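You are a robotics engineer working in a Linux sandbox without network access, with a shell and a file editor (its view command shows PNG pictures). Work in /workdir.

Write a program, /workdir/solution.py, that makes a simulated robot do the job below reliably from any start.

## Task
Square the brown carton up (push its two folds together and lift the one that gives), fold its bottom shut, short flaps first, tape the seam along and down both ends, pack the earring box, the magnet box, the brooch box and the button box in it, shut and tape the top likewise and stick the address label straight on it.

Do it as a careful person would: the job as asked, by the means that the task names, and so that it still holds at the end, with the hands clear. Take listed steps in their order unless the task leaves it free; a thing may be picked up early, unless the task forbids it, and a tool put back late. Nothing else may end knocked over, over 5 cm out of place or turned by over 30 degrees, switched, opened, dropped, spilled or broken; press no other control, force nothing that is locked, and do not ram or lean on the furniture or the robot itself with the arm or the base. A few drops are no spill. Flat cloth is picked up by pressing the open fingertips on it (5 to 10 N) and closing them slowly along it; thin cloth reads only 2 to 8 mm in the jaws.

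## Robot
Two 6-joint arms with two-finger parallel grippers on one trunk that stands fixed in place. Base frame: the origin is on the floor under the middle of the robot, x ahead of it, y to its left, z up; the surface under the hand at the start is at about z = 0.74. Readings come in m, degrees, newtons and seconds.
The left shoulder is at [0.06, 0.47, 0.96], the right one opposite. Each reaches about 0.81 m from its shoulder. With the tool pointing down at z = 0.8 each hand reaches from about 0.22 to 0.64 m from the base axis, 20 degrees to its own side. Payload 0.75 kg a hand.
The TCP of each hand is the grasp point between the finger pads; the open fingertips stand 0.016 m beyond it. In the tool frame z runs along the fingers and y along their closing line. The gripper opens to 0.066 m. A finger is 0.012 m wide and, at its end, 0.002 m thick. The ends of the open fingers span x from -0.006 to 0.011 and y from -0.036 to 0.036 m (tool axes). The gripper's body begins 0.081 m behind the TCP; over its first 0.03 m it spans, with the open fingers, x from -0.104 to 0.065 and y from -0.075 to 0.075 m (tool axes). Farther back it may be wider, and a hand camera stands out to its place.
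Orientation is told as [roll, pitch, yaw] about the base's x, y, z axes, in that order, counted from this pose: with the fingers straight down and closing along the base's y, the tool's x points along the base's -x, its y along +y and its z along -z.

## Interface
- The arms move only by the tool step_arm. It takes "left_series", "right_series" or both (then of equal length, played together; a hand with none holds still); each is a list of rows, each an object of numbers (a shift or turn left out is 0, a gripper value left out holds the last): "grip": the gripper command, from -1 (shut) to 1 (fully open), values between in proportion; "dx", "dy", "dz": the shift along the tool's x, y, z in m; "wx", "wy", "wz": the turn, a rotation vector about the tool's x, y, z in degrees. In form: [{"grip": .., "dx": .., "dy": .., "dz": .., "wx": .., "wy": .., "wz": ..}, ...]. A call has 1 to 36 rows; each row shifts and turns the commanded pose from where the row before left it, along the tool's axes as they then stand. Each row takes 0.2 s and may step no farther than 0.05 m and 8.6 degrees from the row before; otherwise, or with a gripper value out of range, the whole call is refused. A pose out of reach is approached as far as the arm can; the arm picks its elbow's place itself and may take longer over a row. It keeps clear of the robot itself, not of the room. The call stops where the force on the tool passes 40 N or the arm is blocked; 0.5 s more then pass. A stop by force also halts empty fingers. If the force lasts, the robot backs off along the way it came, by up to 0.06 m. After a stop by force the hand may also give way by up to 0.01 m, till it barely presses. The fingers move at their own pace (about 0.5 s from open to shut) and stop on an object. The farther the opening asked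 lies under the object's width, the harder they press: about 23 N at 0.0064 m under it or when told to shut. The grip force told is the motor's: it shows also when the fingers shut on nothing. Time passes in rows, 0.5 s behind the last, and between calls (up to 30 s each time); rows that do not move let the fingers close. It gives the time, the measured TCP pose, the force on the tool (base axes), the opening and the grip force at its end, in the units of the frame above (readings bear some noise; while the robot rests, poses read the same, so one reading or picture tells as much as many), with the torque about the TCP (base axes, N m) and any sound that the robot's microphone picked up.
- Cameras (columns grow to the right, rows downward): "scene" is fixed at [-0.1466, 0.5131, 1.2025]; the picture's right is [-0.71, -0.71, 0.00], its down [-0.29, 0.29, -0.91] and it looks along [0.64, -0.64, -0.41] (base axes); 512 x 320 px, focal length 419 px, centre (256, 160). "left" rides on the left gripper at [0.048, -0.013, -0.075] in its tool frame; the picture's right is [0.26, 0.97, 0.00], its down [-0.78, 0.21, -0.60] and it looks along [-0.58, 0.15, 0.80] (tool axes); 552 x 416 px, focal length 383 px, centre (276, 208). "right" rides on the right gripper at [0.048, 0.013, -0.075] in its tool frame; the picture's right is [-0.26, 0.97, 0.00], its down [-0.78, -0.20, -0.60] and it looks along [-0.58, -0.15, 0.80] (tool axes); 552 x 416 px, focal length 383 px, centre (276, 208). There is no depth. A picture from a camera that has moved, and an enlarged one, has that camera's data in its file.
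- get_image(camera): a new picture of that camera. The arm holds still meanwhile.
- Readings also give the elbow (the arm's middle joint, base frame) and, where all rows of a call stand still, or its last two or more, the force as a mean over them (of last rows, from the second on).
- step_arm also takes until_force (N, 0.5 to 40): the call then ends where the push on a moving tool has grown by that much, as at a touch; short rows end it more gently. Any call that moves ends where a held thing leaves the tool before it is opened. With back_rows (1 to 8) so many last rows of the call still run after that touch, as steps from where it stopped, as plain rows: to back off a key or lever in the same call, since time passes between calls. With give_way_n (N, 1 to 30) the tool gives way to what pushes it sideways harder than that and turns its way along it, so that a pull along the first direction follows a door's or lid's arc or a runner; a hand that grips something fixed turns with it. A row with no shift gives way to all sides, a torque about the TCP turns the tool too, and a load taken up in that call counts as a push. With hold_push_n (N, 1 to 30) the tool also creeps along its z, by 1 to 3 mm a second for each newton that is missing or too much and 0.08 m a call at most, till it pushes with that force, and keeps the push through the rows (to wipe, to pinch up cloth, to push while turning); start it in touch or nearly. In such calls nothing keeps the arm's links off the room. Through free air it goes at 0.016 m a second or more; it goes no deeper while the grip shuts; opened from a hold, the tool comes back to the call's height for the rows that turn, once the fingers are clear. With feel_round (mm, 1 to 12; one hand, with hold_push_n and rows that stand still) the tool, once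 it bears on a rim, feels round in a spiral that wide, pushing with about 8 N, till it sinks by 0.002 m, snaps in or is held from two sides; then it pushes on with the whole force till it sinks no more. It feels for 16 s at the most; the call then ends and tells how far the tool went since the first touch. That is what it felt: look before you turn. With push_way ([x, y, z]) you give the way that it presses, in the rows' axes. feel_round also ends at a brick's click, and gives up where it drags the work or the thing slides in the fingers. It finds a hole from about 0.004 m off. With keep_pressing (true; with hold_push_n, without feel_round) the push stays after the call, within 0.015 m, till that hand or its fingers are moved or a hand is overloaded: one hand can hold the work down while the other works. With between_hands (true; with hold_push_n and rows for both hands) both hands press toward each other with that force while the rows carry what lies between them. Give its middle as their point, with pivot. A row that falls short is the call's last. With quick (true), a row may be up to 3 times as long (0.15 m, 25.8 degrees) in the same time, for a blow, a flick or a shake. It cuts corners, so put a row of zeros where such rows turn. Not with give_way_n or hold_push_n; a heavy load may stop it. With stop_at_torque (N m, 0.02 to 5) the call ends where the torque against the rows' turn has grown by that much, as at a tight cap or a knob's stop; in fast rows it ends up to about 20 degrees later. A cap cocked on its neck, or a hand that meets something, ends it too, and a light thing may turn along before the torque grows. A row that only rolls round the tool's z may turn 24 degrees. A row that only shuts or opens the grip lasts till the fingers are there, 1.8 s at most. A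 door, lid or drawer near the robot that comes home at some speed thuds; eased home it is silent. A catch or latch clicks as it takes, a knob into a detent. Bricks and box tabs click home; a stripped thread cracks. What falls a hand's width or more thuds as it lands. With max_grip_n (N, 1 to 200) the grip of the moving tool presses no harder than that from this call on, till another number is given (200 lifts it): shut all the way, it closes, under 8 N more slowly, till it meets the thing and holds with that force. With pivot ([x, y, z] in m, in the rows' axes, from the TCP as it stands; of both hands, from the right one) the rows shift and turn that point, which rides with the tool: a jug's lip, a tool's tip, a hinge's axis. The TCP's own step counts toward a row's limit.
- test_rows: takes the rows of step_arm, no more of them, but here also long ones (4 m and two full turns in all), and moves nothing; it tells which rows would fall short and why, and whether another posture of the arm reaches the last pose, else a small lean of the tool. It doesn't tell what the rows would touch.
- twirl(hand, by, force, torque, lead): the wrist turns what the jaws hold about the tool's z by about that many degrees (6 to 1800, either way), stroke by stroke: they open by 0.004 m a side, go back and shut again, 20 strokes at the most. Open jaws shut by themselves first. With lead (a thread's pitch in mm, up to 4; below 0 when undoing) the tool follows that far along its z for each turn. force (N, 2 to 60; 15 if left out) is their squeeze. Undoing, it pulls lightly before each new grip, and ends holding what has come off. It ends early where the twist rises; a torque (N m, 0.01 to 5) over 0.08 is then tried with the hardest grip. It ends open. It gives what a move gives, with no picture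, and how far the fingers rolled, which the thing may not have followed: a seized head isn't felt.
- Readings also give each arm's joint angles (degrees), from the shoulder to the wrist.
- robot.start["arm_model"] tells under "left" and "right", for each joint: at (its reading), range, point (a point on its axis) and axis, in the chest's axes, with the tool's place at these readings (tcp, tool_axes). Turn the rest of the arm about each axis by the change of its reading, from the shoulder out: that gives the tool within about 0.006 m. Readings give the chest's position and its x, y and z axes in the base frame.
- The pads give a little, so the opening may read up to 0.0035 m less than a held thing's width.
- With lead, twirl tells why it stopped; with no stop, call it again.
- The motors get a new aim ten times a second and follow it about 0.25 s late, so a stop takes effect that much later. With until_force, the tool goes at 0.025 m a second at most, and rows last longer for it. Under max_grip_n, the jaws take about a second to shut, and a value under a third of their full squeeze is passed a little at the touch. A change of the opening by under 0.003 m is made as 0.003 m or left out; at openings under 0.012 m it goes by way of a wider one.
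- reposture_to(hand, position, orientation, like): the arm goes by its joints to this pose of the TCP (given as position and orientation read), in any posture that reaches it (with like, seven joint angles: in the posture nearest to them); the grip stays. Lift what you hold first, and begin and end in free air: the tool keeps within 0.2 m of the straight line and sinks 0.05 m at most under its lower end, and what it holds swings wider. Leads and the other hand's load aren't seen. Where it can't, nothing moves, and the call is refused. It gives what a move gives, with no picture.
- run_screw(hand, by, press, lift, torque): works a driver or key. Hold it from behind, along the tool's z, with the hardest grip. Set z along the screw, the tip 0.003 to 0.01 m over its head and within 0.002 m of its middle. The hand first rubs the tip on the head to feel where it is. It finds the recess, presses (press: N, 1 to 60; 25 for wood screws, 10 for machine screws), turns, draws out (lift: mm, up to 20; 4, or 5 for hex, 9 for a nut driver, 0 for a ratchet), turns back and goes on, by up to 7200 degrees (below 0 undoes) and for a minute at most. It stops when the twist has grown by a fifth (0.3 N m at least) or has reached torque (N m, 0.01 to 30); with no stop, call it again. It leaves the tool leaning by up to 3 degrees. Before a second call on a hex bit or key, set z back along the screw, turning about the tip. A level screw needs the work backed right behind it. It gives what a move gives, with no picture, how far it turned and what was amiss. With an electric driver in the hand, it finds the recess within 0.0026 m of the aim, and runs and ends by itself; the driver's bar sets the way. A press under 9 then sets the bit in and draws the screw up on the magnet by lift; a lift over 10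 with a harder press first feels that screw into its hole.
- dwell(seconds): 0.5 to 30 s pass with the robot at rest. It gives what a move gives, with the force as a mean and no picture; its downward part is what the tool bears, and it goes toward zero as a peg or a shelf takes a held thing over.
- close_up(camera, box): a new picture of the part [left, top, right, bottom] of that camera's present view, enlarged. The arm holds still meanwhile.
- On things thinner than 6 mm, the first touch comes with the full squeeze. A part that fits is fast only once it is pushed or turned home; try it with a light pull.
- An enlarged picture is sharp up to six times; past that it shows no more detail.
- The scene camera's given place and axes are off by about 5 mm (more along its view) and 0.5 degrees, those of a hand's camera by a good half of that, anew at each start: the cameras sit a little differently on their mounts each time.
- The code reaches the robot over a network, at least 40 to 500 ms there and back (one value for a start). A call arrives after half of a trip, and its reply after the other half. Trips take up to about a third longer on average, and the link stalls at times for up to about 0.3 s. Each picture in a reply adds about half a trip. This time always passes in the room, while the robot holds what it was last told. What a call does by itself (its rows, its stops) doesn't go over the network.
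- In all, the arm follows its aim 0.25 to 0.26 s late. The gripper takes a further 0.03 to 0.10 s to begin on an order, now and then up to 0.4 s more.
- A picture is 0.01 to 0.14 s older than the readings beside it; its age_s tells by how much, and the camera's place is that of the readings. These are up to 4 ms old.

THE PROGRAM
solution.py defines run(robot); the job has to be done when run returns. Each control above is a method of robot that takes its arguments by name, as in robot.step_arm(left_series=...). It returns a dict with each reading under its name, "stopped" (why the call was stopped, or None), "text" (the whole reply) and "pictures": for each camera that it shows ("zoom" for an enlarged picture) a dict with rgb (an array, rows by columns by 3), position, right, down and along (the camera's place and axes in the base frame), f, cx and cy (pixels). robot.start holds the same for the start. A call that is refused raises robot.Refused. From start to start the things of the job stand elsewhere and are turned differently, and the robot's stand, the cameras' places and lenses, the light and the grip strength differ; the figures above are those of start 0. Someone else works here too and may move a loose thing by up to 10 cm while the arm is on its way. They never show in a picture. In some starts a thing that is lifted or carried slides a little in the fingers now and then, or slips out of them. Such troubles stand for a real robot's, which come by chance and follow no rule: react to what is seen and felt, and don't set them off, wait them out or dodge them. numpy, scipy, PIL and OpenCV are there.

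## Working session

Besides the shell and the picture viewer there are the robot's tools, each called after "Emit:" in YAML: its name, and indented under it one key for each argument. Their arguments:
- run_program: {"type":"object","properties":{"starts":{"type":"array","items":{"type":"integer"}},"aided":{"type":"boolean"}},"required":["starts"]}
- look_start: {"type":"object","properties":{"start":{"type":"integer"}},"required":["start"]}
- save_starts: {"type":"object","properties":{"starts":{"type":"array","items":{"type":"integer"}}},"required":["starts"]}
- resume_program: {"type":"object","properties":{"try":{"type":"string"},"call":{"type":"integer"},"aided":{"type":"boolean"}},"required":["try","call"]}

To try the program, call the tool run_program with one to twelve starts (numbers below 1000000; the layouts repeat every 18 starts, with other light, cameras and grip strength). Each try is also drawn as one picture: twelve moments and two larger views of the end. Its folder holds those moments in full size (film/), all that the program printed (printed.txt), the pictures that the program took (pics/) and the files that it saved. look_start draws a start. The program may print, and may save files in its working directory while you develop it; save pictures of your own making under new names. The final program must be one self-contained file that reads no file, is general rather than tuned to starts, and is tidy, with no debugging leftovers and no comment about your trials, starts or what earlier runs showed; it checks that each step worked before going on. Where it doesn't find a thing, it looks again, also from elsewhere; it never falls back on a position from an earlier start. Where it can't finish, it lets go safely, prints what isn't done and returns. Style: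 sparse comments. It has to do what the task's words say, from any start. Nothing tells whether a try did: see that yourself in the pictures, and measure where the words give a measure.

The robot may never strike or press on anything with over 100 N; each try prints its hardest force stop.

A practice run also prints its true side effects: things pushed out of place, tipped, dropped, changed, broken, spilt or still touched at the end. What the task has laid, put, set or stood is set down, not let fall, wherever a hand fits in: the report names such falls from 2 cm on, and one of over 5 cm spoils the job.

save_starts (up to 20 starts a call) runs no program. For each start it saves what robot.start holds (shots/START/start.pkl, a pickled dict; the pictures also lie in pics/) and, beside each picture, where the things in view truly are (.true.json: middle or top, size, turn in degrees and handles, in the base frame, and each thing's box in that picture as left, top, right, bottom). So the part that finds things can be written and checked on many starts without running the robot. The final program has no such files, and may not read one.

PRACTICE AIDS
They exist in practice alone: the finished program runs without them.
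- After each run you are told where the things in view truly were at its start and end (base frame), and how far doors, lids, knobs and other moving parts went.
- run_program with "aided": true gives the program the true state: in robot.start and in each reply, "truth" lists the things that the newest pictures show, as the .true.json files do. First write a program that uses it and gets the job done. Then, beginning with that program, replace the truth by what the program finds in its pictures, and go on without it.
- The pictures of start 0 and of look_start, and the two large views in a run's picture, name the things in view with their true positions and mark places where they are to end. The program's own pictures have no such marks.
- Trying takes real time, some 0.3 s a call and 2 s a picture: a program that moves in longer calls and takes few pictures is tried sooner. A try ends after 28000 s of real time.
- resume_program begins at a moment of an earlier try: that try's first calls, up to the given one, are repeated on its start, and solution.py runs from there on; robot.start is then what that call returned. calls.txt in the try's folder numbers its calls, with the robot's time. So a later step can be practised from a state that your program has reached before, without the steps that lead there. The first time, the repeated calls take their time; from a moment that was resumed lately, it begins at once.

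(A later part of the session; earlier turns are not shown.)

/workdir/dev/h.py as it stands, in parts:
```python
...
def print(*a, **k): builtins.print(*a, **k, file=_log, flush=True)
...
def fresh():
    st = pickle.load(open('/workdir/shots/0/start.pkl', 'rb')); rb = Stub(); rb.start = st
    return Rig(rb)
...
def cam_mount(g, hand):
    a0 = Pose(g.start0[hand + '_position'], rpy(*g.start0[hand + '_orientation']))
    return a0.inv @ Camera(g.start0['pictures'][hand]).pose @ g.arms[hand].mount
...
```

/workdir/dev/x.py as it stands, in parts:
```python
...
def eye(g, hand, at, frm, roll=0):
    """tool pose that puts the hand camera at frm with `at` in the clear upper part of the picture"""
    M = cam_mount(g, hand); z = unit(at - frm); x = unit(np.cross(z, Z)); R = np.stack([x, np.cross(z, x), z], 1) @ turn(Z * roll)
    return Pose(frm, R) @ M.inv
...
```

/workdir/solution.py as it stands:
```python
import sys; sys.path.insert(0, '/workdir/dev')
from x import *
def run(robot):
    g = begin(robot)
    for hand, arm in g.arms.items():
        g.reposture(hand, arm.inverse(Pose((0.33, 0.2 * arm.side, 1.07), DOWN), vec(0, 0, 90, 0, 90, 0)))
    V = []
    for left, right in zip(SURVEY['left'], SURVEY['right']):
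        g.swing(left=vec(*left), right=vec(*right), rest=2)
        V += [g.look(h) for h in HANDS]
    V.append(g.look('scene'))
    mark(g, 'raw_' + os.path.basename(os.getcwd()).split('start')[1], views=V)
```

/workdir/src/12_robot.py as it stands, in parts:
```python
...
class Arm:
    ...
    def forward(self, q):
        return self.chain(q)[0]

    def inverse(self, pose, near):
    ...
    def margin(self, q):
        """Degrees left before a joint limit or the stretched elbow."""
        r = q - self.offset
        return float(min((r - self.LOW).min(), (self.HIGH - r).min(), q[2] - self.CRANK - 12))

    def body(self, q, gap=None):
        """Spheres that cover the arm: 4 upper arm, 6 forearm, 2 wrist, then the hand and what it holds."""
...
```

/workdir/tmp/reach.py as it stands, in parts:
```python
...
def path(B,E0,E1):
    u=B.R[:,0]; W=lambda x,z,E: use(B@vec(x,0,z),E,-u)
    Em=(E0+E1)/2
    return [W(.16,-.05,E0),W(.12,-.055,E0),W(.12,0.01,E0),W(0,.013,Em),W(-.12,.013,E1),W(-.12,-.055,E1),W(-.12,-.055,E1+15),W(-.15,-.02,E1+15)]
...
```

View /workdir/start0/pics/000_scene.png

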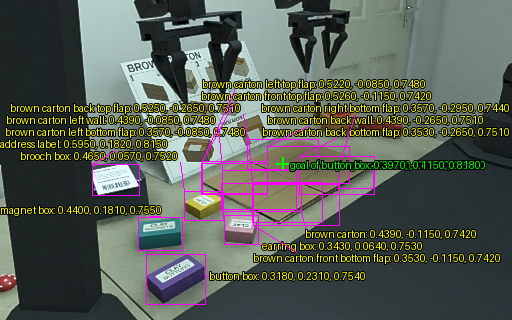

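```bash
cd /workdir; for r in 031 035 037; do echo "== $r"; cat runs/${r}*/solution.py; cat runs/${r}*/log.txt | cut -c1-150 | head -24; done
```

```text
== 031
import sys; sys.path.insert(0, '/workdir/dev')
from x import *
def run(robot):
    g = begin(robot, 'sq4')
    B = Pose((0.445, -0.046, TABLE + 0.002 + 0.0785), turn(Z * -93)); u, v = B.R[:, 0], B.R[:, 1]
    def peek(B): show(g); zoom_at(g, B.p, 0.2); state(g)
    def at(p, yaw, roll): return Pose(p, turn(Z * yaw) @ turn(X * roll))
    g.move(right=g.right.goal + vec(0, -0.12, 0.05))
    top = vec(0.41, -0.04, TABLE + 0.17); stand = vec(0.39, -0.03, TABLE + 0.002 + 0.124)
    carry(g, [B, B + Z * 0.04, at(top, -90, -45), at(stand + Z * 0.025, -85, -90), at(stand, -85, -90)], turn(u * 45) @ -Z, tau=10, peek=peek)
    peek(B); mark(g, 'up0')
    B = at(stand, -85, 0); u = B.R[:, 0]
    carry(g, [B, at(stand + vec(-0.01, 0.02, 0), -38, 0)], turn(u * 50) @ -Z, sq=0.003)
    peek(B); mark(g, 'up1')
enter left 16 [-23.  32. 105.  74. -66.   4.]
enter right 19 [ 12.  24. 121. -76. -71. -11.]
#82 l [0.456 0.079 0.82 ] err [ 4.4  5.1 -0.2] [-0.   0.   0.7] F [-11.  15.   8.] gap 0.0655 q [-25  51  98  62 -67  16]
#82 r [ 0.442 -0.173  0.82 ] err [ 3.5 -6.9 -0. ] [ 0.1  0.1 -1. ] F [ -9. -12.   9.] gap 0.0659 q [ 16  46 114 -62 -76 -25]
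#83 l [0.455 0.079 0.852] err [ 3.9  5.8 -8.4] [0.3 0.3 0.7] F [  9.   2. -10.] gap 0.0655 q [-25  46 100  63 -65  13]
#83 r [ 0.441 -0.172  0.854] err [ 2.4 -6.  -6.6] [-0.4  0.7 -1.2] F [  8.  -4. -11.] gap 0.0659 q [ 16  39 117 -63 -73 -21]
   #84 carton [0.447, -0.044, 0.774] yaw -93.0 tilt 0 fb=0 lb=1 rb=0 bt=0 ft=0 lt=1 rt=-0 bw=90 lw=90 rw=90 
#85 l [0.417 0.087 0.904] err [ 7.   7.  -5.9] [0.6 0.1 1. ] F [11.  5. -8.] gap 0.0655 q [-26  33 109  70 -63 -38]
#85 r [ 0.415 -0.167  0.904] err [ 5.1 -7.2 -6.2] [-0.4  0.4 -1. ] F [ -1. -11.  -8.] gap 0.0659 q [ 16  30 117 -77 -73  36]
   #86 carton [0.362, -0.038, 0.849] yaw -91.0 tilt 46 bb=1 lb=1 rb=0 bt=0 ft=0 lt=1 rt=-0 bw=89 lw=91 rw=91 
#87 l [0.385 0.095 0.888] err [ 5.4  5.6 -2.6] [0.1 0.2 0.9] F [ 2. 10.  1.] gap 0.0655 q [-26  35 115  66 -69 -76]
#87 r [ 0.408 -0.158  0.89 ] err [ 7.3 -8.5 -0.8] [-0.2 -0.  -1.2] F [ -8. -14.   5.] gap 0.0659 q [ 16  38 108 -86 -82  82]
   #88 carton [0.322, -0.037, 0.889] yaw -85.0 tilt 91 bb=1 lb=1 rb=0 bt=0 ft=0 lt=1 rt=-0 bw=89 lw=91 rw=91 
#89 l [0.383 0.094 0.866] err [3.1 5.  0. ] [-0.1  0.2  0.3] F [-11.  17.   8.] gap 0.0659 q [-27  39 114  66 -71 -73]
#89 r [ 0.406 -0.157  0.867] err [ 5.3 -8.   0.6] [ 0.3 -0.1 -0.9] F [ -7. -16.   6.] gap 0.0659 q [ 16  41 107 -85 -83  79]
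   #90 carton [0.321, -0.037, 0.865] yaw -84.0 tilt 90 fb=0 lb=1 rb=0 bt=1 ft=0 lt=1 rt=-0 bw=90 lw=90 rw=90 
#92 l [0.376 0.143 0.964] err [ 1.2 -0.6 -2.2] [-0.1  0.2  0.4] F [ 8. -4. -5.] gap 0.0655 q [-20  20 122  75 -71 -85]
#92 r [ 0.406 -0.204  0.962] err [ 0.6 -0.3 -4.1] [-0.1  0.6 -0.1] F [ 3.  1. -7.] gap 0.0659 q [ 10  26 110 -93 -87  92]
   #93 carton [0.319, -0.036, 0.864] yaw -85.0 tilt 90 bb=1 fb=0 lb=1 rb=0 ft=0 lt=1 rt=-0 bw=90 lw=90 rw=90 
MARK up0 call 93 031_start1
enter left 23 [-43.  -0. 131.  36. -23.  27.]
enter right 15 [ 24.   0. 130. -76. -41.  -3.]
#100 l [0.376 0.093 0.869] err [ 1.4  3.2 -0.9] [0.2 0.6 0.3] F [-9. 10.  4.] gap 0.0655 q [-44  23 130  11 -40  47]
#100 r [ 0.398 -0.155  0.868] err [ 3.  -4.7 -2.8] [-0.2  0.3 -0.7] F [ -5. -10.   5.] gap 0.0659 q [ 28  23 132 -44 -51 -34]
== 035
import sys; sys.path.insert(0, '/workdir/dev')
from x import *
def run(robot):
    g = begin(robot, 'short0')
    B = Pose((0.4035, -0.027, 0.911), turn(Z * -85)); u, v = B.R[:, 0], B.R[:, 1]
    def peek(tag=''): show(g); zoom_at(g, B.p, 0.2); state(g, tag)
    def S(h, a, r=0.04, off=0.004):
        s = 1 if h == 'left' else -1; t = np.interp(a, (90, 135, 170), (30, 15, -3)); f = np.radians(a)
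        R = B.R @ turn(Y * -s * t) @ turn(X * 15) @ turn(Z * 90) @ DOWN
        p = vec(-s * (0.1065 - r * np.sin(f) + off * np.cos(f)), 0.025, r * np.cos(f) + off * np.sin(f))
        return Pose(B @ p - R @ vec(0.003, 0, 0.016), R)
    g.move(**{h: S(h, 60, off=0.02) for h in HANDS}, rest=1); g.settle(*HANDS)
    for top, wait in ((140, 0), (140, 0), (140, 20), (155, 0), (170, 0), (170, 20)):
        g.move(**{h: [S(h, a) for a in np.linspace(70, top, 10)] for h in HANDS}, step=0.012, rest=1)
        if wait: g.call('dwell', seconds=wait)
        peek(f'held {top} {wait}')
        g.move(**{h: [S(h, a, off=0.006) for a in np.linspace(top, 60, 8)] for h in HANDS}, step=0.015, rest=1); zoom_at(g, B.p, 0.2); state(g, 'free')
    g.call('dwell', seconds=20); peek('later')
    mark(g, 'short1')
#123 l [0.42  0.054 0.904] err [ 0.2 -2.4  4.9] [-0.7 -0.5  0.1] F [-8. 10.  2.] gap 0.0 q [-49  30  80   4  53 -63]
#123 r [ 0.436 -0.103  0.902] err [1.4 3.  3.7] [ 0.4 -0.4 -0.1] F [-8. -6.  2.] gap 0.0 q [44 25 88  3 46 43]
   held 140 0#124 carton [0.327, -0.031, 0.864] yaw -85.0 tilt 90 bb=1 fb=-2 lb=135 rb=128 bt=0 lt=1 rt=-0 bw=92 lw=88 rw=88 
   free#126 carton [0.327, -0.03, 0.864] yaw -85.0 tilt 90 bb=1 fb=-2 lb=75 rb=77 bt=0 lt=1 rt=-0 bw=92 lw=88 rw=88 
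#127 l [0.421 0.054 0.904] err [ 0.5 -1.8  5.6] [-1.  -0.4 -0.1] F [-7.  9.  2.] gap 0.0 q [-49  30  80   3  52 -62]
#127 r [ 0.435 -0.103  0.902] err [0.8 2.9 3.5] [ 0.4 -0.4 -0.2] F [-7. -7.  1.] gap 0.0 q [44 25 88  3 46 43]
   held 140 0#128 carton [0.327, -0.031, 0.864] yaw -85.0 tilt 90 bb=1 fb=-2 lb=135 rb=128 bt=0 lt=1 rt=-0 bw=92 lw=88 rw=88 
   free#130 carton [0.328, -0.031, 0.864] yaw -85.0 tilt 90 bb=1 fb=-2 lb=78 rb=78 bt=0 lt=1 rt=-0 bw=92 lw=88 rw=88 
#132 l [0.421 0.053 0.901] err [ 0.9 -3.   1.8] [-0.7 -0.2  0.2] F [-2.  2.  4.] gap 0.0 q [-49  30  80   4  53 -63]
#132 r [ 0.435 -0.102  0.902] err [0.7 4.1 3.5] [ 0.4 -0.4  0.1] F [-2. -0.  4.] gap 0.0 q [44 25 88  3 46 43]
   held 140 20#133 carton [0.327, -0.031, 0.864] yaw -85.0 tilt 90 bb=1 fb=-1 lb=138 rb=127 bt=-0 lt=1 rt=-0 bw=92 lw=88 rw=88 
   free#135 carton [0.327, -0.031, 0.864] yaw -85.0 tilt 90 bb=1 fb=-1 lb=83 rb=80 lt=1 rt=-0 bw=92 lw=88 rw=88 
#136 l [0.42  0.059 0.898] err [ 0.6 -2.9  5.2] [-1.  -0.4  0.1] F [-8.  8.  1.] gap 0.0 q [-51  33  75   8  61 -64]
#136 r [ 0.434 -0.107  0.896] err [-0.7  4.5  3. ] [ 0.6 -0.2 -0.1] F [-9. -8.  0.] gap 0.0 q [46 27 85 -4 52 48]
   held 155 0#137 carton [0.327, -0.031, 0.864] yaw -85.0 tilt 90 bb=1 fb=-1 lb=151 rb=139 bt=-0 lt=1 rt=-0 bw=92 lw=88 rw=88 
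   free#139 carton [0.327, -0.031, 0.864] yaw -85.0 tilt 90 bb=1 fb=-1 lb=88 rb=86 lt=1 rt=-0 bw=93 lw=87 rw=87 
#140 l [0.419 0.064 0.895] err [-0.2 -5.1  6.7] [-1.4 -0.5  0.1] F [-8.  7.  2.] gap 0.0 q [-52  36  69  12  70 -64]
#140 r [ 0.434 -0.113  0.891] err [-1.6  6.6  2.4] [ 0.5 -0.2  0.3] F [-8. -6.  1.] gap 0.0 q [ 48  30  81 -10  59  50]
   held 170 0#141 carton [0.326, -0.028, 0.865] yaw -85.0 tilt 90 bb=1 fb=-1 lb=160 rb=156 bt=-1 lt=1 rt=-0 bw=93 lw=87 rw=87 
   free#143 carton [0.326, -0.027, 0.864] yaw -86.0 tilt 90 bb=1 fb=-1 lb=99 rb=100 lt=1 rt=-0 bw=93 lw=87 rw=87 
#145 l [0.418 0.065 0.893] err [-1.3 -4.2  4.5] [-0.9 -0.4 -0. ] F [-3. -0.  4.] gap 0.0 q [-52  37  69  12  70 -64]
#145 r [ 0.434 -0.112  0.89 ] err [-1.8  6.9  1.5] [ 0.4 -0.2  0.4] F [-3.  1.  4.] gap 0.0 q [ 48  30  81 -11  59  50]
   held 170 20#146 carton [0.324, -0.024, 0.864] yaw -86.0 tilt 90 bb=1 fb=-1 lb=160 rb=156 bt=0 lt=1 rt=-0 bw=94 lw=86 rw=86 
   free#148 carton [0.324, -0.025, 0.864] yaw -86.0 tilt 90 bb=1 fb=-1 lb=105 rb=105 lt=1 rt=-0 bw=93 lw=87 rw=87 
== 037
import sys; sys.path.insert(0, '/workdir/dev')
from x import *
def run(robot):
    g = begin(robot, 'short1')
    B = Pose((0.401, -0.024, 0.915), turn(Z * -86)); u, v = B.R[:, 0], B.R[:, 1]
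    def peek(tag=''): show(g); zoom_at(g, B.p, 0.2); state(g, tag)
    def F(h, a, off=0.004):
        s = 1 if h == 'left' else -1; f = np.radians(a); r = 0.06
        R = B.R @ turn(Y * -s * 42) @ turn(Z * (0 if s > 0 else 180)) @ DOWN
        p = vec(-s * 0.04, s * (0.0765 - r * np.sin(f) + (off + 0.006) * np.cos(f)), r * np.cos(f) + off * np.sin(f))
        return Pose(B @ p - R @ vec(0.009, 0, 0.016), R)
    g.move(**{h: g.arms[h].goal + Z * 0.09 + u * (-0.04 if h == 'left' else 0.04) for h in HANDS})
    enter(g, **{h: [F(h, 0, off=0.02) + Z * 0.07, F(h, 0), F(h, 90)] for h in HANDS})
    g.move(**{h: F(h, 0, off=0.02) for h in HANDS}, rest=1); g.settle(*HANDS)
    at = 0
    for top in (20, 45, 70, 90):
        g.move(**{h: [F(h, a) for a in np.linspace(at, top, 4)] for h in HANDS}, step=0.008, rest=1); peek(f'held {top}'); at = top
    g.move(**{h: F(h, 90, -0.006) for h in HANDS}, rest=1); peek('press')
    g.move(**{h: [F(h, a, 0.008) for a in (90, 70, 50, 30)] for h in HANDS}, step=0.012); peek('free')
    mark(g, 'long0')
    G = Pose((0.496, -0.439, 0.772), turn(Z * 8)); T = G @ Pose((-0.047, -0.017, -0.005), DOWN)
    g.move(right=F('right', 30, 0.05) + u * 0.15)
    R = F('left', 0).R; H = Pose(B @ vec(-0.055, 0, 0) - R @ vec(0.009, 0, 0.016), R)
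    g.move(left=[F('left', 30, 0.008) + Z * 0.04, H + Z * 0.09], grip=1, rest=2); g.settle('left')
    g.move(left=H + Z * 0.02, step=0.008); peek('half')
    g.move(left=H - Z * 0.004, step=0.008, rest=2); peek('hold')
    enter(g, right=[T + Z * 0.2, T])
    g.move(right=T + Z * 0.04, rest=1, grip=0.5); g.settle('right'); g.move(right=T, rest=1)
    g.grip('right', 0, rest=4)
    g.move(right=T + Z * 0.03, step=0.01); g.move(right=T + Z * 0.22, step=0.02, rest=2)
    U = use(B @ vec(0.17, 0, -0.045), 100, -u)
    U0 = use(B @ vec(0.25, 0, -0.03), 100, -u); m_, q = branch(g.right, [U0, U, use(B @ vec(0, 0, 0.015), 80, -u)])
    g.swing(right=q, pace=5)
    g.move(right=U, step=0.02, twist=5, rest=2); g.settle('right'); peek('gun'); gun(g)
    mark(g, 'tape0')
enter left 17 [-36.  39.  40. -32.  74.  52.]
enter right 46 [ 46.   1.  98.  37.  56. -62.]
#158 l [0.471 0.031 0.996] err [8.1 6.1 5.2] [-0.3 -0.9  0.5] F [19. -8.  3.] gap 0.0 q [-36  31  68 -40  57  61]
#158 r [ 0.335 -0.073  0.996] err [-3.8 -0.5  5.4] [0.4 0.1 0.1] F [-12.  -7.   1.] gap 0.0 q [ 42   9 101  47  48 -73]
   held 20#159 carton [0.327, -0.025, 0.864] yaw -84.0 tilt 90 bb=10 fb=12 lb=104 rb=104 bt=0 ft=1 bw=93 lw=87 rw=87 
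#160 l [0.45  0.03  0.989] err [11.1  7.3 11. ] [-0.7 -1.5  1. ] F [16. -4.  4.] gap 0.0 q [-37  27  76 -41  52  63]
#160 r [ 0.359 -0.069  0.986] err [-3.9  1.4  8.3] [ 0.8 -0.1  0. ] F [-12.  -8.   4.] gap 0.0 q [ 40  13  98  49  49 -76]
   held 45#161 carton [0.327, -0.025, 0.864] yaw -83.0 tilt 90 bb=27 fb=32 lb=104 rb=104 bt=0 ft=1 bw=93 lw=87 rw=87 
#162 l [0.429 0.025 0.973] err [ 8.   3.4 15.5] [-1.1 -1.6  0.7] F [15. -7.  6.] gap 0.0 q [-39  25  82 -44  47  65]
#162 r [ 0.377 -0.068  0.968] err [-3.8  2.  10.4] [ 1.  -0.2  0.4] F [-9. -6.  5.] gap 0.0 q [ 38  17  96  50  48 -79]
   held 70#163 carton [0.326, -0.025, 0.864] yaw -83.0 tilt 90 bb=51 fb=57 lb=104 rb=104 ft=1 lt=1 bw=93 lw=87 rw=87 
#164 l [0.419 0.02  0.955] err [ 4.1 -1.  17.8] [-1.7 -1.6  0.6] F [3. 0. 8.] gap 0.0 q [-41  26  85 -46  44  68]
#164 r [ 0.386 -0.066  0.948] err [-1.8  2.7 11.5] [ 1.4 -0.8  0.2] F [1. 3. 8.] gap 0.0 q [ 38  19  96  53  46 -83]
   held 90#165 carton [0.325, -0.026, 0.864] yaw -83.0 tilt 90 bb=71 fb=77 lb=104 rb=104 ft=2 lt=1 bw=93 lw=87 rw=87 
#166 l [0.417 0.019 0.944] err [ 2.6 -1.7 17.3] [-1.5 -1.2  0.2] F [3. 1. 9.] gap 0.0 q [-41  26  86 -48  43  70]
#166 r [ 0.387 -0.067  0.937] err [-0.2  2.2 10.4] [ 1.3 -0.7  0.2] F [0. 4. 8.] gap 0.0 q [ 38  21  97  54  45 -85]
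   press#167 carton [0.325, -0.026, 0.864] yaw -83.0 tilt 90 bb=82 fb=88 lb=97 rb=95 ft=2 lt=1 bw=92 lw=88 rw=88 
#168 l [0.456 0.024 0.996] err [-0.7 -0.   7.1] [-0.6 -0.7 -0.1] F [-13.   9.  -4.] gap 0.0 q [-37  29  71 -41  56  61]
#168 r [ 0.347 -0.073  0.987] err [ 1.2 -0.6 -1.5] [ 0.2 -0.  -0.1] F [11.  8. -1.] gap 0.0 q [ 41  11 100  48  48 -75]
   free#169 carton [0.325, -0.027, 0.864] yaw -83.0 tilt 90 bb=42 fb=46 lb=97 rb=95 bt=-0 ft=2 bw=92 lw=88 rw=88 
MARK long0 call 169 037_start1
#175 l [0.396 0.033 0.961] err [-0.7 -2.3  8.6] [-0.9 -0.5 -0.5] F [ 2. -2.  8.] gap 0.0659 q [-41  21  90 -46  44  68]
#175 r [ 0.319 -0.225  1.011] err [-1.3 -0.5  1.2] [ 0.2 -0.3  0. ] F [ 6.  3. -1.] gap 0.0 q [ 22 -10 121  49  61 -90]
   half#176 carton [0.326, -0.027, 0.864] yaw -83.0 tilt 90 bb=59 fb=61 lb=97 rb=95 ft=1 lt=1 bw=92 lw=88 rw=88 
```

```bash
cd /workdir; for r in 041 042 044; do echo "== $r"; cat runs/${r}*/solution.py; cat runs/${r}*/log.txt | cut -c1-170 | grep -v "^   \[" | head -30; done; cat dev/dry dev/sv dev/su dev/L
```

```text
== 041
import sys; sys.path.insert(0, '/workdir/dev')
from x import *
import x as xx
def centre(g, z=0.915):
    t = g.truth['brown carton']; R = turn(Z * t['yaw']); return Pose(np.r_[(t['centre'] + R[:, 1] * 0.0765)[:2], z], R)
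def run(robot):
    g = begin(robot, 'long0')
    B = Pose((0.402, -0.018, 0.835), turn(Z * -83)); to = Pose((0.41, -0.1, 0.835), turn(Z * -45)); u = B.R[:, 0]
    def peek(tag=''): show(g); zoom_at(g, B.p, 0.22); state(g, tag)
    g.move(**{h: g.arms[h].goal + Z * 0.03 + u * (-0.12 if h == 'left' else 0.12) for h in HANDS})
    cl = lambda B, sq: clasp(B, -Z, sq, 58)
    g.move(**{h: [T + Z * 0.1, T] for h, T in cl(B, -0.02).items()}, grip=1, rest=1); g.settle(*HANDS)
    g.move(**cl(B, 0.008), step=0.008, rest=1); peek('on')
    g.move(**{h: [cl(B.toward(to, k / 10), 0.008)[h] for k in range(1, 11)] for h in HANDS}, step=0.012, rest=1); peek('there')
    g.move(**cl(to, -0.012), step=0.008)
    g.move(right=g.right.goal + vec(-0.03, -0.06, 0.03), left=g.left.goal + vec(-0.02, 0.02, 0.05))
    peek('off'); B = centre(g) if not DRY else to + Z * 0.08; u = B.R[:, 0]; print(B.p, heading(u))
    R = B.R @ turn(Y * -42) @ DOWN; H = Pose(B @ vec(-0.06, 0, 0) - R @ vec(0.009, 0, 0.016), R)
    g.move(left=g.left.goal + Z * 0.08); g.move(left=H + Z * 0.09, grip=1, rest=2); g.settle('left')
    g.move(left=H - Z * 0.02, step=0.008, rest=2); peek('hold')
    mark(g, 'hold0', B=B)
    xx.HOLD = Pose((-0.050, -0.017, -0.005), turn(Y * -42) @ turn(Z * 180) @ DOWN)
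    G = Pose((0.496, -0.439, 0.772), turn(Z * 8)); T = G @ xx.HOLD; T = T.about(T.p, Z * 3)
    g.move(right=g.right.goal + vec(-0.06, -0.12, 0.1))
    q = g.right.inverse(T + Z * 0.08, vec(0, 0, 0, 160, 30, 0)); print(q)
    g.swing(right=g.right.inverse(T + Z * 0.25, vec(0, 0, 0, 0, 30, 0)) * [1, 1, 1, 0, 0, 0] + vec(0, 0, 0, 90, 20, 0)); g.swing(right=q, grip=0.5, rest=2); g.look('right')
    g.move(right=T + Z * 0.03, rest=1); g.settle('right'); g.move(right=T, step=0.008, rest=1); show(g, 'right'); g.look('right')
    g.grip('right', 0, rest=4); show(g, 'right')
    g.move(right=T + Z * 0.03, step=0.008, rest=1); g.look('right'); gun(g)
    g.move(right=T + Z * 0.08, step=0.01, rest=2); show(g, 'right'); g.look('right'); gun(g)
    mark(g, 'gun2')
#175 l [0.39  0.101 0.845] err [ 1.6  8.7 -2.2] [ 0.8 -0.3  0. ] F [-11.  15.   1.] gap 0.0655 q [-38  25 105 -43  34  73]
#175 r [ 0.42  -0.137  0.843] err [ 4.6 -8.  -3.5] [-0.8 -0.5 -0. ] F [ -8. -13.   2.] gap 0.0655 q [ 31  29  98  44  45 -90]
   on#176 carton [0.326, -0.026, 0.864] yaw -80.0 tilt 90 bb=42 lb=97 rb=95 bt=-0 ft=1 lt=1 bw=93 lw=87 rw=87 
#177 l [ 0.327 -0.018  0.846] err [-4.1  3.6 -0.6] [ 0.4  0.2 -0.7] F [-10.  18.   1.] gap 0.0655 q [-63  31  93  19  29 -38]
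#177 r [ 0.496 -0.189  0.846] err [  7.  -10.1  -0.6] [-0.6 -0.7 -0.6] F [-11. -10.   0.] gap 0.0655 q [  21   49   60   32   83 -117]
   there#178 carton [0.357, -0.158, 0.864] yaw -42.0 tilt 90 bb=42 lb=97 rb=95 bt=-0 ft=1 lt=1 bw=93 lw=87 rw=87 
#180 l [0.299 0.014 0.898] err [2.5 0.7 1.1] [-0.2 -0.3 -0.2] F [  5. -10.  -3.] gap 0.0655 q [-65  20 102  19  31 -40]
#180 r [ 0.472 -0.252  0.87 ] err [-0.7  0.9 -6.6] [-0.1  0.7  0. ] F [16.  4. -3.] gap 0.0655 q [  16   39   75   31   84 -124]
   off#181 carton [0.357, -0.158, 0.864] yaw -42.0 tilt 90 bb=42 fb=46 lb=97 rb=95 ft=1 lt=1 bw=93 lw=87 rw=87 
[ 0.4082 -0.1011  0.915 ] -42.0
#186 l [ 0.366 -0.064  0.936] err [ 5.8 -5.2 22.7] [-1.9 -1.  -0.2] F [-0. -2. 15.] gap 0.0644 q [-63  31  81  27  32 -46]
#186 r [ 0.471 -0.253  0.871] err [-1.5 -0.5 -5.6] [-0.2  0.6 -0.1] F [ 9.  3. -3.] gap 0.0655 q [  15   38   75   31   83 -124]
   hold#187 carton [0.357, -0.157, 0.864] yaw -42.0 tilt 90 bb=90 fb=90 lb=97 rb=95 ft=1 lt=1 bw=93 lw=87 rw=87 
MARK hold0 call 187 041_start1
[ -4.0716   7.4695 140.3765 131.0498  13.3392  36.8562]
#195 r [ 0.448 -0.464  0.766] err [-0.9 -1.5 -0.6] [-0.2  0.1 -0.1] F [-6.  0.  6.] gap 0.0495 q [ -5  25 140 162  27   9]
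#197 r [ 0.449 -0.465  0.767] err [ 0.5 -2.4 -0.3] [-0.1 -0.2 -0.8] F [-5.  1.  4.] gap 0.0218 q [ -5  25 140 163  27   9]
    [0.49, -0.434, 0.786] 12.0 7 [[0.402, -0.469, 0.798]] pred [ 0.4895 -0.4384  0.7927] [ 0.4005 -0.4729  0.7951] roller [ 0.6317 -0.4679  0.7894] []
#200 r [ 0.445 -0.464  0.838] err [-4.1 -1.6 -9.1] [-0.2  1.3 -0.1] F [  1.  -4. -12.] gap 0.0218 q [ -5   9 141 136  12  37]
    [0.492, -0.433, 0.832] 11.0 12 [[0.406, -0.469, 0.851]] pred [ 0.4907 -0.4382  0.8418] [ 0.4016 -0.4727  0.8439] roller [ 0.6328 -0.4678  0.8388] []
MARK gun2 call 201 041_start1
== 042
import sys; sys.path.insert(0, '/workdir/dev')
from x import *
def run(robot):
    g = begin(robot, 'gun2')
    B = Pose((0.411, -0.1025, 0.916), turn(Z * -43)); u = B.R[:, 0]
    def peek(at, tag=''): show(g, 'right'); shot(g, 'left', B @ vec(*at), 0.1); state(g, tag); gun(g)
    W = lambda x, z, E: use(B @ vec(x, 0, z), E, -u)
    g.move(right=g.right.goal + vec(-0.05, 0, 0.05))
    m_, q = branch(g.right, [W(0.15, -0.045, 85), W(0, 0.01, 60), W(-0.12, -0.05, 42)]); print(m_, q)
    mid = g.right.inverse(W(0.2, 0.05, 85), q); mid[3:] = (g.right.q[3:] + mid[3:]) / 2
    g.swing(right=mid, pace=5); g.swing(right=g.right.inverse(W(0.17, 0.03, 85), q), pace=5)
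    g.move(right=W(0.14, -0.045, 85), step=0.015, rest=2); g.settle('right'); peek((0.11, 0, 0.01), 'ready')
    mark(g, 'tape0')
    r = 0.013 - 0.007; e = 0.1085
    g.move(right=W(e + r, -0.045, 85), step=0.005, rest=2); show(g, 'right')
    g.move(right=W(e + r, 0, 85), step=0.006); show(g, 'right')
    g.move(right=[W(e + r * np.cos(a), r * np.sin(a), 82) for a in np.radians((30, 60, 90))] + [W(0.04, r - 0.003, 75)], step=0.008, rest=1); peek((0.04, 0, 0.01), 'top')
    mark(g, 'tape1')
    g.move(left=[g.left.goal + Z * 0.06, g.left.goal + vec(0, 0.2, 0.08)], step=0.02)
    watch(g, 'left', B @ vec(-0.1, 0, -0.01), vec(0.36, 0.22, 1.03))
    g.move(right=W(-0.085, r - 0.003, 45), step=0.008, rest=1); peek((-0.1, 0, 0), 'top')
    mark(g, 'tape2')
    g.move(right=[W(-e - r * np.cos(a), r * np.sin(a), 40) for a in np.radians((90, 60, 30, 0))], step=0.005, rest=1); peek((-0.1, 0, 0), 'edge')
    g.move(right=W(-e - r, -0.05, 38), step=0.005, rest=1); peek((-0.1, 0, -0.02), 'down')
    for E in (50, 62, 74): g.move(right=W(-e - r, -0.05, E), step=0.005, twist=3, rest=1); peek((-0.1, 0, -0.02), f'tilt {E}')
    g.move(right=W(-e - 0.05, -0.04, 62), step=0.005, rest=1); peek((-0.1, 0, -0.02), 'off')
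30.244339498956663 [ 24.5703  13.2546  80.3918  12.3179  50.7827 -28.846 ]
#208 r [ 0.533 -0.207  1.062] err [0.  0.1 2. ] [-0.2 -0.2 -0.1] F [ 3.  0. -8.] gap 0.0218 q [ 25  12  81  15  49 -25]
   ready#209 carton [0.357, -0.157, 0.864] yaw -42.0 tilt 90 bb=90 fb=90 lb=97 rb=95 lt=1 bw=93 lw=87 rw=87 
    [0.548, -0.22, 1.013] -52.0 89 [[0.53, -0.201, 1.104]] pred [ 0.5459 -0.2282  1.0114] [ 0.5271 -0.2107  1.1035] roller [ 0.5142 -0.1985  0.8728] []
MARK tape0 call 209 042_start1
#210 r [ 0.515 -0.192  1.062] err [ 0.8 -1.7  1.9] [-0.5 -0.4  0.1] F [13.  5. -2.] gap 0.0218 q [ 28  11  84  12  48 -22]
#211 r [ 0.515 -0.192  1.106] err [ 0.4 -2.   1.4] [-0.3 -0.5 -0.2] F [ -2.  -2. -10.] gap 0.0218 q [ 28  10  76  11  56 -20]
   TEXT 212 ['heard: rip, rip']
#212 r [ 0.434 -0.116  1.12 ] err [-1.9  0.1 11.7] [ 0.9 -0.8 -0.3] F [9. 8. 2.] gap 0.0218 q [ 48   6  80 -12  55   3]
   top#213 carton [0.357, -0.157, 0.864] yaw -42.0 tilt 90 bb=90 fb=90 lb=97 rb=95 lt=1 bw=93 lw=87 rw=87 
    [0.455, -0.134, 1.075] -42.0 90 [[0.424, -0.107, 1.161]] pred [ 0.4531 -0.1422  1.0744] [ 0.4222 -0.1157  1.1609] roller [ 0.4409 -0.1266  0.9306] []
MARK tape1 call 213 042_start1
watch (np.float64(13.669039413028303), array([-28.1952,  23.818 ,  85.4859, -47.9793,  91.3594,  48.1984]), 120) [0.3515 0.1452 0.9863]
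   TEXT 216 ['heard: rip, rip']
#216 r [0.273 0.03  1.089] err [-3.1 -2.  11.9] [1.7 0.5 0.1] F [ -2. -16.  -8.] gap 0.0218 q [ 83  27  63 -51  80  28]
   top#217 carton [0.357, -0.157, 0.864] yaw -42.0 tilt 90 bb=90 fb=90 lb=97 rb=95 bt=0 lt=1 bw=93 lw=87 
    [0.305, 0.0, 1.063] -43.0 90 [[0.249, 0.053, 1.118]] pred [ 0.3052 -0.0082  1.0638] [0.2483 0.0436 1.1204] roller [ 0.3443 -0.0418  0.9281] []
MARK tape2 call 217 042_start1
#218 r [0.241 0.06  1.072] err [-3.1 -1.6  8. ] [ 1.9  0.5 -0. ] F [ 0.  4. -0.] gap 0.0218 q [ 88  35  54 -55  86  28]
   edge#219 carton [0.357, -0.157, 0.864] yaw -42.0 tilt 90 bb=90 fb=90 lb=97 rb=95 bt=0 lt=1 bw=93 lw=87 
    [0.275, 0.028, 1.05] -43.0 90 [[0.215, 0.084, 1.099]] pred [0.2752 0.0201 1.0514] [0.2149 0.0751 1.1011] roller [ 0.3229 -0.021   0.9205] []
#220 r [0.239 0.065 1.019] err [-2.2 -0.1  8.9] [1.7 0.8 0. ] F [-1. -5. -2.] gap 0.0218 q [ 89  38  60 -57  83  34]
   down#221 carton [0.361, -0.16, 0.864] yaw -42.0 tilt 90 bb=90 fb=90 lb=97 rb=95 bt=0 lt=1 bw=93 lw=87 
    [0.272, 0.032, 0.998] -43.0 90 [[0.212, 0.089, 1.044]] pred [0.2728 0.0246 0.9999] [0.2116 0.0808 1.0469] roller [ 0.3231 -0.0201  0.8711] []
#222 r [0.261 0.045 1.033] err [-3.6  2.1  0.1] [ 0.6  0.1 -0.2] F [ 1. 20. -3.] gap 0.0218 q [ 84  30  67 -49  75  36]
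   tilt 50#223 carton [0.362, -0.162, 0.864] yaw -42.0 tilt 90 bb=90 fb=90 lb=97 rb=95 bt=0 lt=1 bw=93 lw=87 
    [0.292, 0.015, 1.003] -44.0 89 [[0.239, 0.065, 1.064]] pred [0.2919 0.0073 1.0043] [0.2385 0.057  1.066 ] roller [ 0.323  -0.0209  0.8653] []
   TEXT 224 ['heard: snap']
#224 r [0.288 0.019 1.05 ] err [-3.3  1.3  2.2] [ 0.8  0.5 -0.1] F [ 3. 18. -2.] gap 0.0218 q [ 78  21  75 -39  66  35]
   tilt 62#225 carton [0.366, -0.165, 0.864] yaw -41.0 tilt 90 bb=90 fb=90 lb=97 rb=95 bt=0 lt=1 bw=93 lw=87 
== 044
import sys; sys.path.insert(0, '/workdir/dev')
from x import *
def run(robot):
    g = begin(robot, 'cal1')
    for p, z, y in (((0.36, -0.36), (0, 0, -1), Y), ((0.33, -0.33), (0.3, 0.7, -0.7), Z), ((0.36, -0.34), (0.7, -0.1, -0.7), Y), ((0.34, -0.32), (0, 0.7, -0.7), X), ((0.36, -0.34), (0.5, 0.5, -0.7), vec(1, 0, 1))):
        R = axes(vec(*z), y); R = R if R[0, 0] < 0.1 or abs(z[1]) > .6 else R @ turn(Z * 180)
        T = Pose(vec(*p, 0.743) - R @ vec(0, 0, 0.018), R)
        enter(g, right=[T + Z * 0.1, T]); g.move(right=T + Z * 0.01, grip=-1, rest=1)
        for d in (0, 0.006, 0.012, 0.018, 0.024): g.move(right=T - Z * d, step=0.006, rest=3)
        g.move(right=T + Z * 0.12)
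enter right 31 [ 20.   6. 124.   0.  50.  20.]
   STOP 37 stopped in row 3 (right hand): the force on the tool passed its limit at 47 N (the readings are from after the stop); the commanded pose is now the me
   STOP 38 stopped in row 4 (right hand): the force on the tool passed its limit at 54 N (the readings are from after the stop); the commanded pose is now the me
enter right 22 [ -2.   2. 151.  84.  44. -52.]
   STOP 44 stopped in row 3 (right hand): the force on the tool passed its limit at 40 N (the readings are from after the stop); the commanded pose is now the me
   STOP 45 stopped in row 4 (right hand): the force on the tool passed its limit at 58 N (the readings are from after the stop); the commanded pose is now the me
   STOP 46 stopped in row 4 (right hand): the force on the tool passed its limit at 55 N (the readings are from after the stop); the commanded pose is now the me
enter right 23 [ 46.   1. 150.  88. -35. -49.]
   STOP 51 stopped in row 2 (right hand): the force on the tool passed its limit at 50 N (the readings are from after the stop); the commanded pose is now the me
   STOP 52 stopped in row 3 (right hand): the force on the tool passed its limit at 56 N (the readings are from after the stop); the commanded pose is now the me
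   STOP 53 stopped in row 4 (right hand): the force on the tool passed its limit at 55 N (the readings are from after the stop); the commanded pose is now the me
   STOP 54 stopped in row 4 (right hand): the force on the tool passed its limit at 52 N (the readings are from after the stop); the commanded pose is now the me
enter right 36 [ -1.  10. 136.  60.  55.  44.]
   STOP 57 stopped in row 4 (right hand): the force on the tool passed its limit at 45 N (the readings are from after the stop); the commanded pose is now the me
   STOP 58 stopped in row 5 (right hand): the force on the tool passed its limit at 40 N (the readings are from after the stop); the commanded pose is now the me
   STOP 59 stopped in row 5 (right hand): the force on the tool passed its limit at 45 N (the readings are from after the stop); the commanded pose is now the me
   STOP 60 stopped in row 5 (right hand): the force on the tool passed its limit at 44 N (the readings are from after the stop); the commanded pose is now the me
   STOP 61 stopped in row 5 (right hand): the force on the tool passed its limit at 44 N (the readings are from after the stop); the commanded pose is now the me
   STOP 62 stopped in row 5 (right hand): the force on the tool passed its limit at 42 N (the readings are from after the stop); the commanded pose is now the me
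enter right 19 [  6.  -2. 154. 110.  28. -21.]
   STOP 68 stopped in row 2 (right hand): the force on the tool passed its limit at 54 N (the readings are from after the stop); the commanded pose is now the me
   STOP 69 stopped in row 3 (right hand): the force on the tool passed its limit at 55 N (the readings are from after the stop); the commanded pose is now the me
   STOP 70 stopped in row 4 (right hand): the force on the tool passed its limit at 54 N (the readings are from after the stop); the commanded pose is now the me
#!/bin/bash
cd /workdir/tmp; DRY=${1:-1} python3 -B -c "
import runpy; runpy.run_path('/workdir/solution.py')['run'](None); print('dry ok')" 2>&1 | tail -${2:-25} | cut -c1-220
#!/usr/bin/env python3
# sv [-r run] [-c cols] [-s scale] [n ...]   sheet of saved views (default last 6)
import sys; sys.path.insert(0,'/workdir/dev')
from h import *
a=sys.argv[1:];o={'-r':None,'-c':3,'-s':0.9}
while a and a[0] in o: o[a[0]]=a[1];a=a[2:]
V=views(o['-r']);ks=sorted(V)
sel=ks[int(a[0]):] if a and a[0][0]=='-' else ([int(x) for x in a] or ks[-6:])
print(ks[-30:]);sheet([V[k] for k in sel],int(o['-c']),float(o['-s']))
#!/usr/bin/env python3
import sys; sys.path.insert(0,'/workdir/dev')
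from x import *
a=sys.argv[1:];o={'-r':None,'-c':3,'-s':0.9}
while a and a[0] in o: o[a[0]]=a[1];a=a[2:]
V=views(o['-r']);ks=sorted(V)
sel=ks[int(a[0]):] if a and a[0][0]=='-' else ([int(x) for x in a] or ks[-6:])
print(ks[-30:]);sheet([cv2.convertScaleAbs(upright(V[k]),alpha=1.2) for k in sel],int(o['-c']),float(o['-s']),labels=[str(k) for k in sel])
#!/bin/bash
# last run dir
ls -d /workdir/runs/* | sort -t/ -k4 -n | tail -${1:-1} | head -1
```

```bash
cd /workdir; cat runs/043*/solution.py; cat runs/043*/log.txt | cut -c1-150 | head -24
```

```text
import sys; sys.path.insert(0, '/workdir/dev')
from x import *
def run(robot):
    g = begin(robot, 'tape0')
    B = Pose((0.411, -0.1025, 0.916), turn(Z * -43)); u, v = B.R[:, 0], B.R[:, 1]
    def peek(at, tag=''): show(g, 'right'); shot(g, 'left', B @ vec(*at), 0.1); state(g, tag)
    W = lambda x, z, E: use(B @ vec(x, -0.003, z), E, -u)
    r = 0.013 - 0.014; e = 0.1085
    g.move(right=W(e + r, -0.05, 85), step=0.005, rest=2); show(g, 'right')
    for z in (-0.035, -0.02, -0.005): g.move(right=W(e + r, z, 85), step=0.006); show(g, 'right')
    g.move(right=W(e - 0.004, -0.003, 85), step=0.006); show(g, 'right')
    for x in (0.085, 0.065, 0.045): g.move(right=W(x, -0.008, 80), step=0.008); show(g, 'right')
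    R = turn(Z * -90) @ turn(Y * -50) @ DOWN; S = Pose(B @ vec(-0.01, 0.055, 0) - R @ vec(0.009, 0, 0.016), R)
    g.move(left=[g.left.goal + Z * 0.05, S + Z * 0.035], step=0.02, grip=-1); g.move(left=S - Z * 0.02, step=0.008, rest=1); show(g, 'left')
    mark(g, 'tape1')
    for x in (0.015, -0.015, -0.045, -0.075, -0.1): g.move(right=W(x, -0.014, np.interp(x, (-0.1, 0.045), (42, 80))), step=0.008); show(g, 'right')
    mark(g, 'tape2')
    g.move(right=W(-e - 0.008, -0.014, 40), step=0.006); show(g, 'right')
    for z in (-0.03, -0.045, -0.06): g.move(right=W(-e - r, z, 38), step=0.006); show(g, 'right')
    for E in (46, 54, 62): g.move(right=W(-e - r - 0.005, -0.055, E), step=0.005, twist=3, rest=1); show(g, 'right')
    g.move(right=W(-e - 0.05, -0.04, 62), step=0.005, rest=1); g.move(right=W(-e - 0.03, 0.04, 65), step=0.02); g.move(right=W(0.0, 0.07, 80)); g.move(right=W(0.1, 0.07, 80)); g.move(right=g.right.goal + vec(-0.1, -0.25, 0))
    g.move(left=g.left.goal + Z * 0.08, grip=1)
    watch(g, 'left', B @ vec(-0.06, 0, -0.01), vec(0.27, 0.12, 1.1)); peek((-0.05, 0, -0.01), 'done')
    watch(g, 'left', B @ vec(0.1, 0, -0.02), vec(0.42, -0.06, 1.15)); peek((0.06, 0, -0.01), 'done')
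    mark(g, 'taped')
#210 r [ 0.511 -0.193  1.058] err [ 3.8 -5.3  3. ] [-0.7 -0.9  0.5] F [16.  5. -1.] gap 0.0218 q [ 28  10  86  12  46 -22]
#211 r [ 0.511 -0.193  1.071] err [ 3.8 -5.2  0.8] [-0.8 -0.9  0.3] F [  4.  -2. -11.] gap 0.0218 q [ 29  10  84  11  49 -21]
#212 r [ 0.511 -0.192  1.087] err [ 3.9 -4.8  1.8] [-0.8 -1.   0.1] F [  4.  -2. -11.] gap 0.0218 q [ 29  10  81  11  52 -21]
#213 r [ 0.51  -0.193  1.101] err [ 2.9 -5.2  1.2] [-0.9 -0.9  0.1] F [  3.  -2. -10.] gap 0.0218 q [ 29  10  78  10  54 -20]
#214 r [ 0.509 -0.192  1.103] err [ 3.7 -6.3  1.3] [-1.2 -1.   0.2] F [  4.  -1. -12.] gap 0.0218 q [ 29   9  78  10  55 -20]
   TEXT 215 ['heard: rip']
#215 r [ 0.486 -0.171  1.102] err [ 7.9 -9.9  3.9] [-1.6 -1.8  0.6] F [17.  4.  1.] gap 0.0222 q [ 35   7  82   0  51 -13]
#216 r [ 0.476 -0.162  1.102] err [ 12.6 -14.9   3.5] [-2.8 -2.9  0.8] F [15. -0. -5.] gap 0.023 q [ 38   6  83  -3  51 -10]
   TEXT 217 ['heard: rip']
#217 r [ 0.462 -0.149  1.11 ] err [ 12.7 -15.1  12.3] [-2.9 -4.1  1.7] F [16.  2.  2.] gap 0.025 q [41  5 83 -6 51 -8]
   TEXT 218 ['heard: rip']
#219 l [ 0.447 -0.054  0.936] err [ 5.7 -5.5 22.3] [-2.6 -1.2  0.2] F [ 6. -4. 12.] gap 0.0 q [-42  41  66 -57  46  76]
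MARK tape1 call 219 043_start1
#220 r [ 0.414 -0.104  1.105] err [ 5.5 -9.  14.6] [-0.9 -2.6  1. ] F [ 4. -4.  3.] gap 0.0254 q [ 53   5  85 -21  53   9]
#221 r [ 0.367 -0.06   1.102] err [-0.1 -2.4 15.9] [ 1.4 -0.9  0.5] F [ -4. -12.  -6.] gap 0.0238 q [ 64   9  83 -33  58  21]
#222 r [ 0.329 -0.025  1.093] err [ 1.7 -4.9 14.8] [ 0.6 -0.8  0.4] F [ -2. -14.  -6.] gap 0.0226 q [ 73  14  78 -43  66  27]
#223 r [0.291 0.013 1.081] err [ 2.2 -3.6 14.9] [ 0.8 -0.7  0.1] F [ -0. -17.  -5.] gap 0.0222 q [ 81  23  70 -50  75  30]
#224 r [0.259 0.044 1.071] err [ 1.9 -2.1 17.1] [ 0.9 -0.5  0.4] F [  1. -15.  -3.] gap 0.0222 q [ 86  31  62 -55  82  29]
MARK tape2 call 224 043_start1
#225 r [0.244 0.059 1.068] err [ 3.2 -1.4 17.9] [ 0.8 -0.9  0.4] F [  2. -17.  -4.] gap 0.0222 q [ 88  35  55 -56  85  28]
#226 r [0.24  0.063 1.053] err [-4.4  4.9 23.2] [ 0.2 -1.7  2.8] F [-2. 15. 12.] gap 0.023 q [ 89  35  59 -59  83  29]
#227 r [0.241 0.063 1.042] err [-3.2  4.6 26.6] [-0.  -1.9  3.2] F [ 1. -2.  7.] gap 0.0242 q [ 89  35  62 -59  82  31]
#228 r [0.241 0.064 1.037] err [-3.1  5.6 37.1] [ 0.5 -2.4  3.4] F [ 0. 11. 16.] gap 0.025 q [ 89  36  63 -60  81  32]
#229 r [0.251 0.052 1.053] err [-4.5  4.7 32.3] [ 0.7 -2.7  3.3] F [-1. 18. 12.] gap 0.0254 q [ 86  30  66 -55  76  33]
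```

```bash
cd /workdir; cat > tmp/t1.py <<'E'
import sys; sys.path.insert(0,'/workdir/dev')
from x import *
g=fresh(); g.start0=g.robot.start
for h in HANDS:
    a=g.arms[h]; M=cam_mount(g,h)
    for q in SURVEY[h]:
        T=a.forward(vec(*q)); C=T@M; d=C.R[:,2]; c,r=a.body(vec(*q))
        print(h,q,'cam',np.round(C.p,2),'hit',np.round(C.p+d*(0.74-C.p[2])/d[2],2)[:2],'el',round(np.degrees(np.arcsin(-d[2]))),'low',round((c[:,2]-r).min(),2),'xmax',round((c[:,0]+r).max(),2))
for h,at,frm,near in (('left',(0.43,0.2,0.74),(0.36,0.22,1.16),SURVEY['left'][4]),('left',(0.36,0.1,0.74),(0.38,0.12,1.14),SURVEY['left'][2]),('right',(0.46,-0.52,0.74),(0.38,-0.52,1.16),SURVEY['right'][1]),('right',(0.38,-0.35,0.74),(0.38,-0.33,1.16),SURVEY['right'][0])):
    a=g.arms[h]
    for roll in range(0,360,30):
        T=eye(g,h,vec(*at),vec(*frm),roll); q=a.inverse(T,vec(*near)); c,r=a.body(q)
        if a.margin(q)>10 and q[4]>15: print(h,roll,np.round(q).astype(int),round(a.margin(q)),round((c[:,2]-r).min(),2))
E
python3 -B tmp/t1.py
```

```text
left (-61, -18, 122, 22, 26, -78) cam [0.21 0.15 1.1 ] hit [ 1.33 -0.13] el 17 low 1.03 xmax 0.33
left (-60, -20, 142, 44, 29, -71) cam [0.2  0.25 0.98] hit [ 1.1  -0.01] el 14 low 0.93 xmax 0.3
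left (-29, 29, 57, -16, 93, 16) cam [0.44 0.22 1.09] hit [ 0.63 -0.01] el 49 low 1.0 xmax 0.57
left (-27, 39, 61, -40, 102, 28) cam [0.42 0.21 1.02] hit [ 0.4 -0.1] el 42 low 0.92 xmax 0.57
left (-1, 31, 76, -54, 108, 58) cam [0.45 0.4  1.03] hit [ 0.56 -0.79] el 14 low 0.97 xmax 0.6
left (10, 11, 122, -57, 77, 19) cam [0.34 0.41 1.  ] hit [0.49 0.24] el 49 low 0.89 xmax 0.49
left (-39, -12, 125, -71, 22, -26) cam [0.29 0.17 1.11] hit [0.69 0.02] el 41 low 1.01 xmax 0.4
left (-47, -7, 130, -17, 22, 39) cam [0.27 0.24 0.97] hit [ 0.67 -0.4 ] el 17 low 0.92 xmax 0.36
left (4, -18, 152, -77, 49, 75) cam [0.25 0.38 0.96] hit [ 1.1  -0.07] el 13 low 0.9 xmax 0.37
right (24, 25, 75, 39, 87, 20) cam [ 0.41 -0.2   1.08] hit [ 0.51 -0.07] el 64 low 0.97 xmax 0.58
right (-9, 16, 86, 63, 102, 3) cam [ 0.43 -0.42  1.15] hit [0.66 0.01] el 40 low 1.05 xmax 0.58
right (-44, -27, 119, 44, 80, -61) cam [ 0.25 -0.56  1.13] hit [ 1.81 -0.22] el 14 low 1.07 xmax 0.36
right (-34, -16, 128, 38, 83, -90) cam [ 0.25 -0.55  1.03] hit [0.81 0.06] el 19 low 0.97 xmax 0.37
right (24, -33, 151, 73, 23, -38) cam [ 0.22 -0.31  1.02] hit [1.53 0.1 ] el 11 low 0.96 xmax 0.34
right (51, 7, 93, 5, 71, -30) cam [ 0.29 -0.19  1.07] hit [0.42 0.13] el 43 low 0.98 xmax 0.39
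right (46, 7, 75, -18, 97, -38) cam [ 0.34 -0.26  1.18] hit [ 0.57 -0.06] el 55 low 1.06 xmax 0.44
right (60, 16, 59, -18, 108, 41) cam [ 0.25 -0.12  1.18] hit [ 0.78 -0.23] el 39 low 1.05 xmax 0.4
right (67, -23, 126, -45, 38, 125) cam [ 0.2  -0.16  1.11] hit [ 1.04 -0.25] el 24 low 1.03 xmax 0.3
left 0 [-50 -14 115  36  44 142] 29 1.05
left 60 [ -27  -12  111  -33   51 -100] 63 1.05
left 90 [-23  -2  98 -37  73 -71] 49 1.05
left 120 [-24   9  82 -32  93 -51] 29 1.05
left 150 [-29  19  66 -24 111 -32] 11 1.05
left 270 [-54  16  74  35 105  68] 17 1.05
left 300 [-58   6  91  42  87  86] 35 1.06
left 330 [-57  -5 105  45  66 108] 56 1.06
left 0 [-33  26  65 -40  97 -66] 25 1.03
left 180 [-60  28  58  32 102  94] 20 1.03
left 210 [-61  14  79  32  78 114] 44 1.03
left 240 [-56   5  93  24  56 143] 28 1.03
left 300 [ -39    4   95  -31   53 -118] 53 1.03
left 330 [-34  13  84 -40  74 -86] 48 1.03
right 0 [-15 -30 128  18  37 140] 31 1.05
right 60 [  11  -19  118  -41   64 -108] 56 1.06
right 90 [ 12  -8 105 -38  83 -85] 39 1.06
right 120 [  8   1  92 -30  99 -66] 23 1.06
right 150 [  1   9  81 -18 111 -46] 11 1.06
right 240 [-22   6  86  26 107  23] 15 1.05
right 270 [-28  -2  98  37  94  43] 28 1.05
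right 300 [-31 -12 111  44  77  62] 45 1.05
right 330 [-27 -23 122  43  56  89] 52 1.05
right 0 [ 39  10  84 -32 110 -71] 12 1.05
right 150 [  7   4  90  31 101  54] 21 1.05
right 180 [  5  -7 102  34  83  76] 39 1.05
right 210 [  9 -17 113  28  63 106] 59 1.05
right 240 [ 21 -23 118   4  50 154] 17 1.05
right 300 [  42  -11  109  -38   75 -116] 47 1.05
right 330 [ 43   0  97 -38  94 -92] 28 1.05
```

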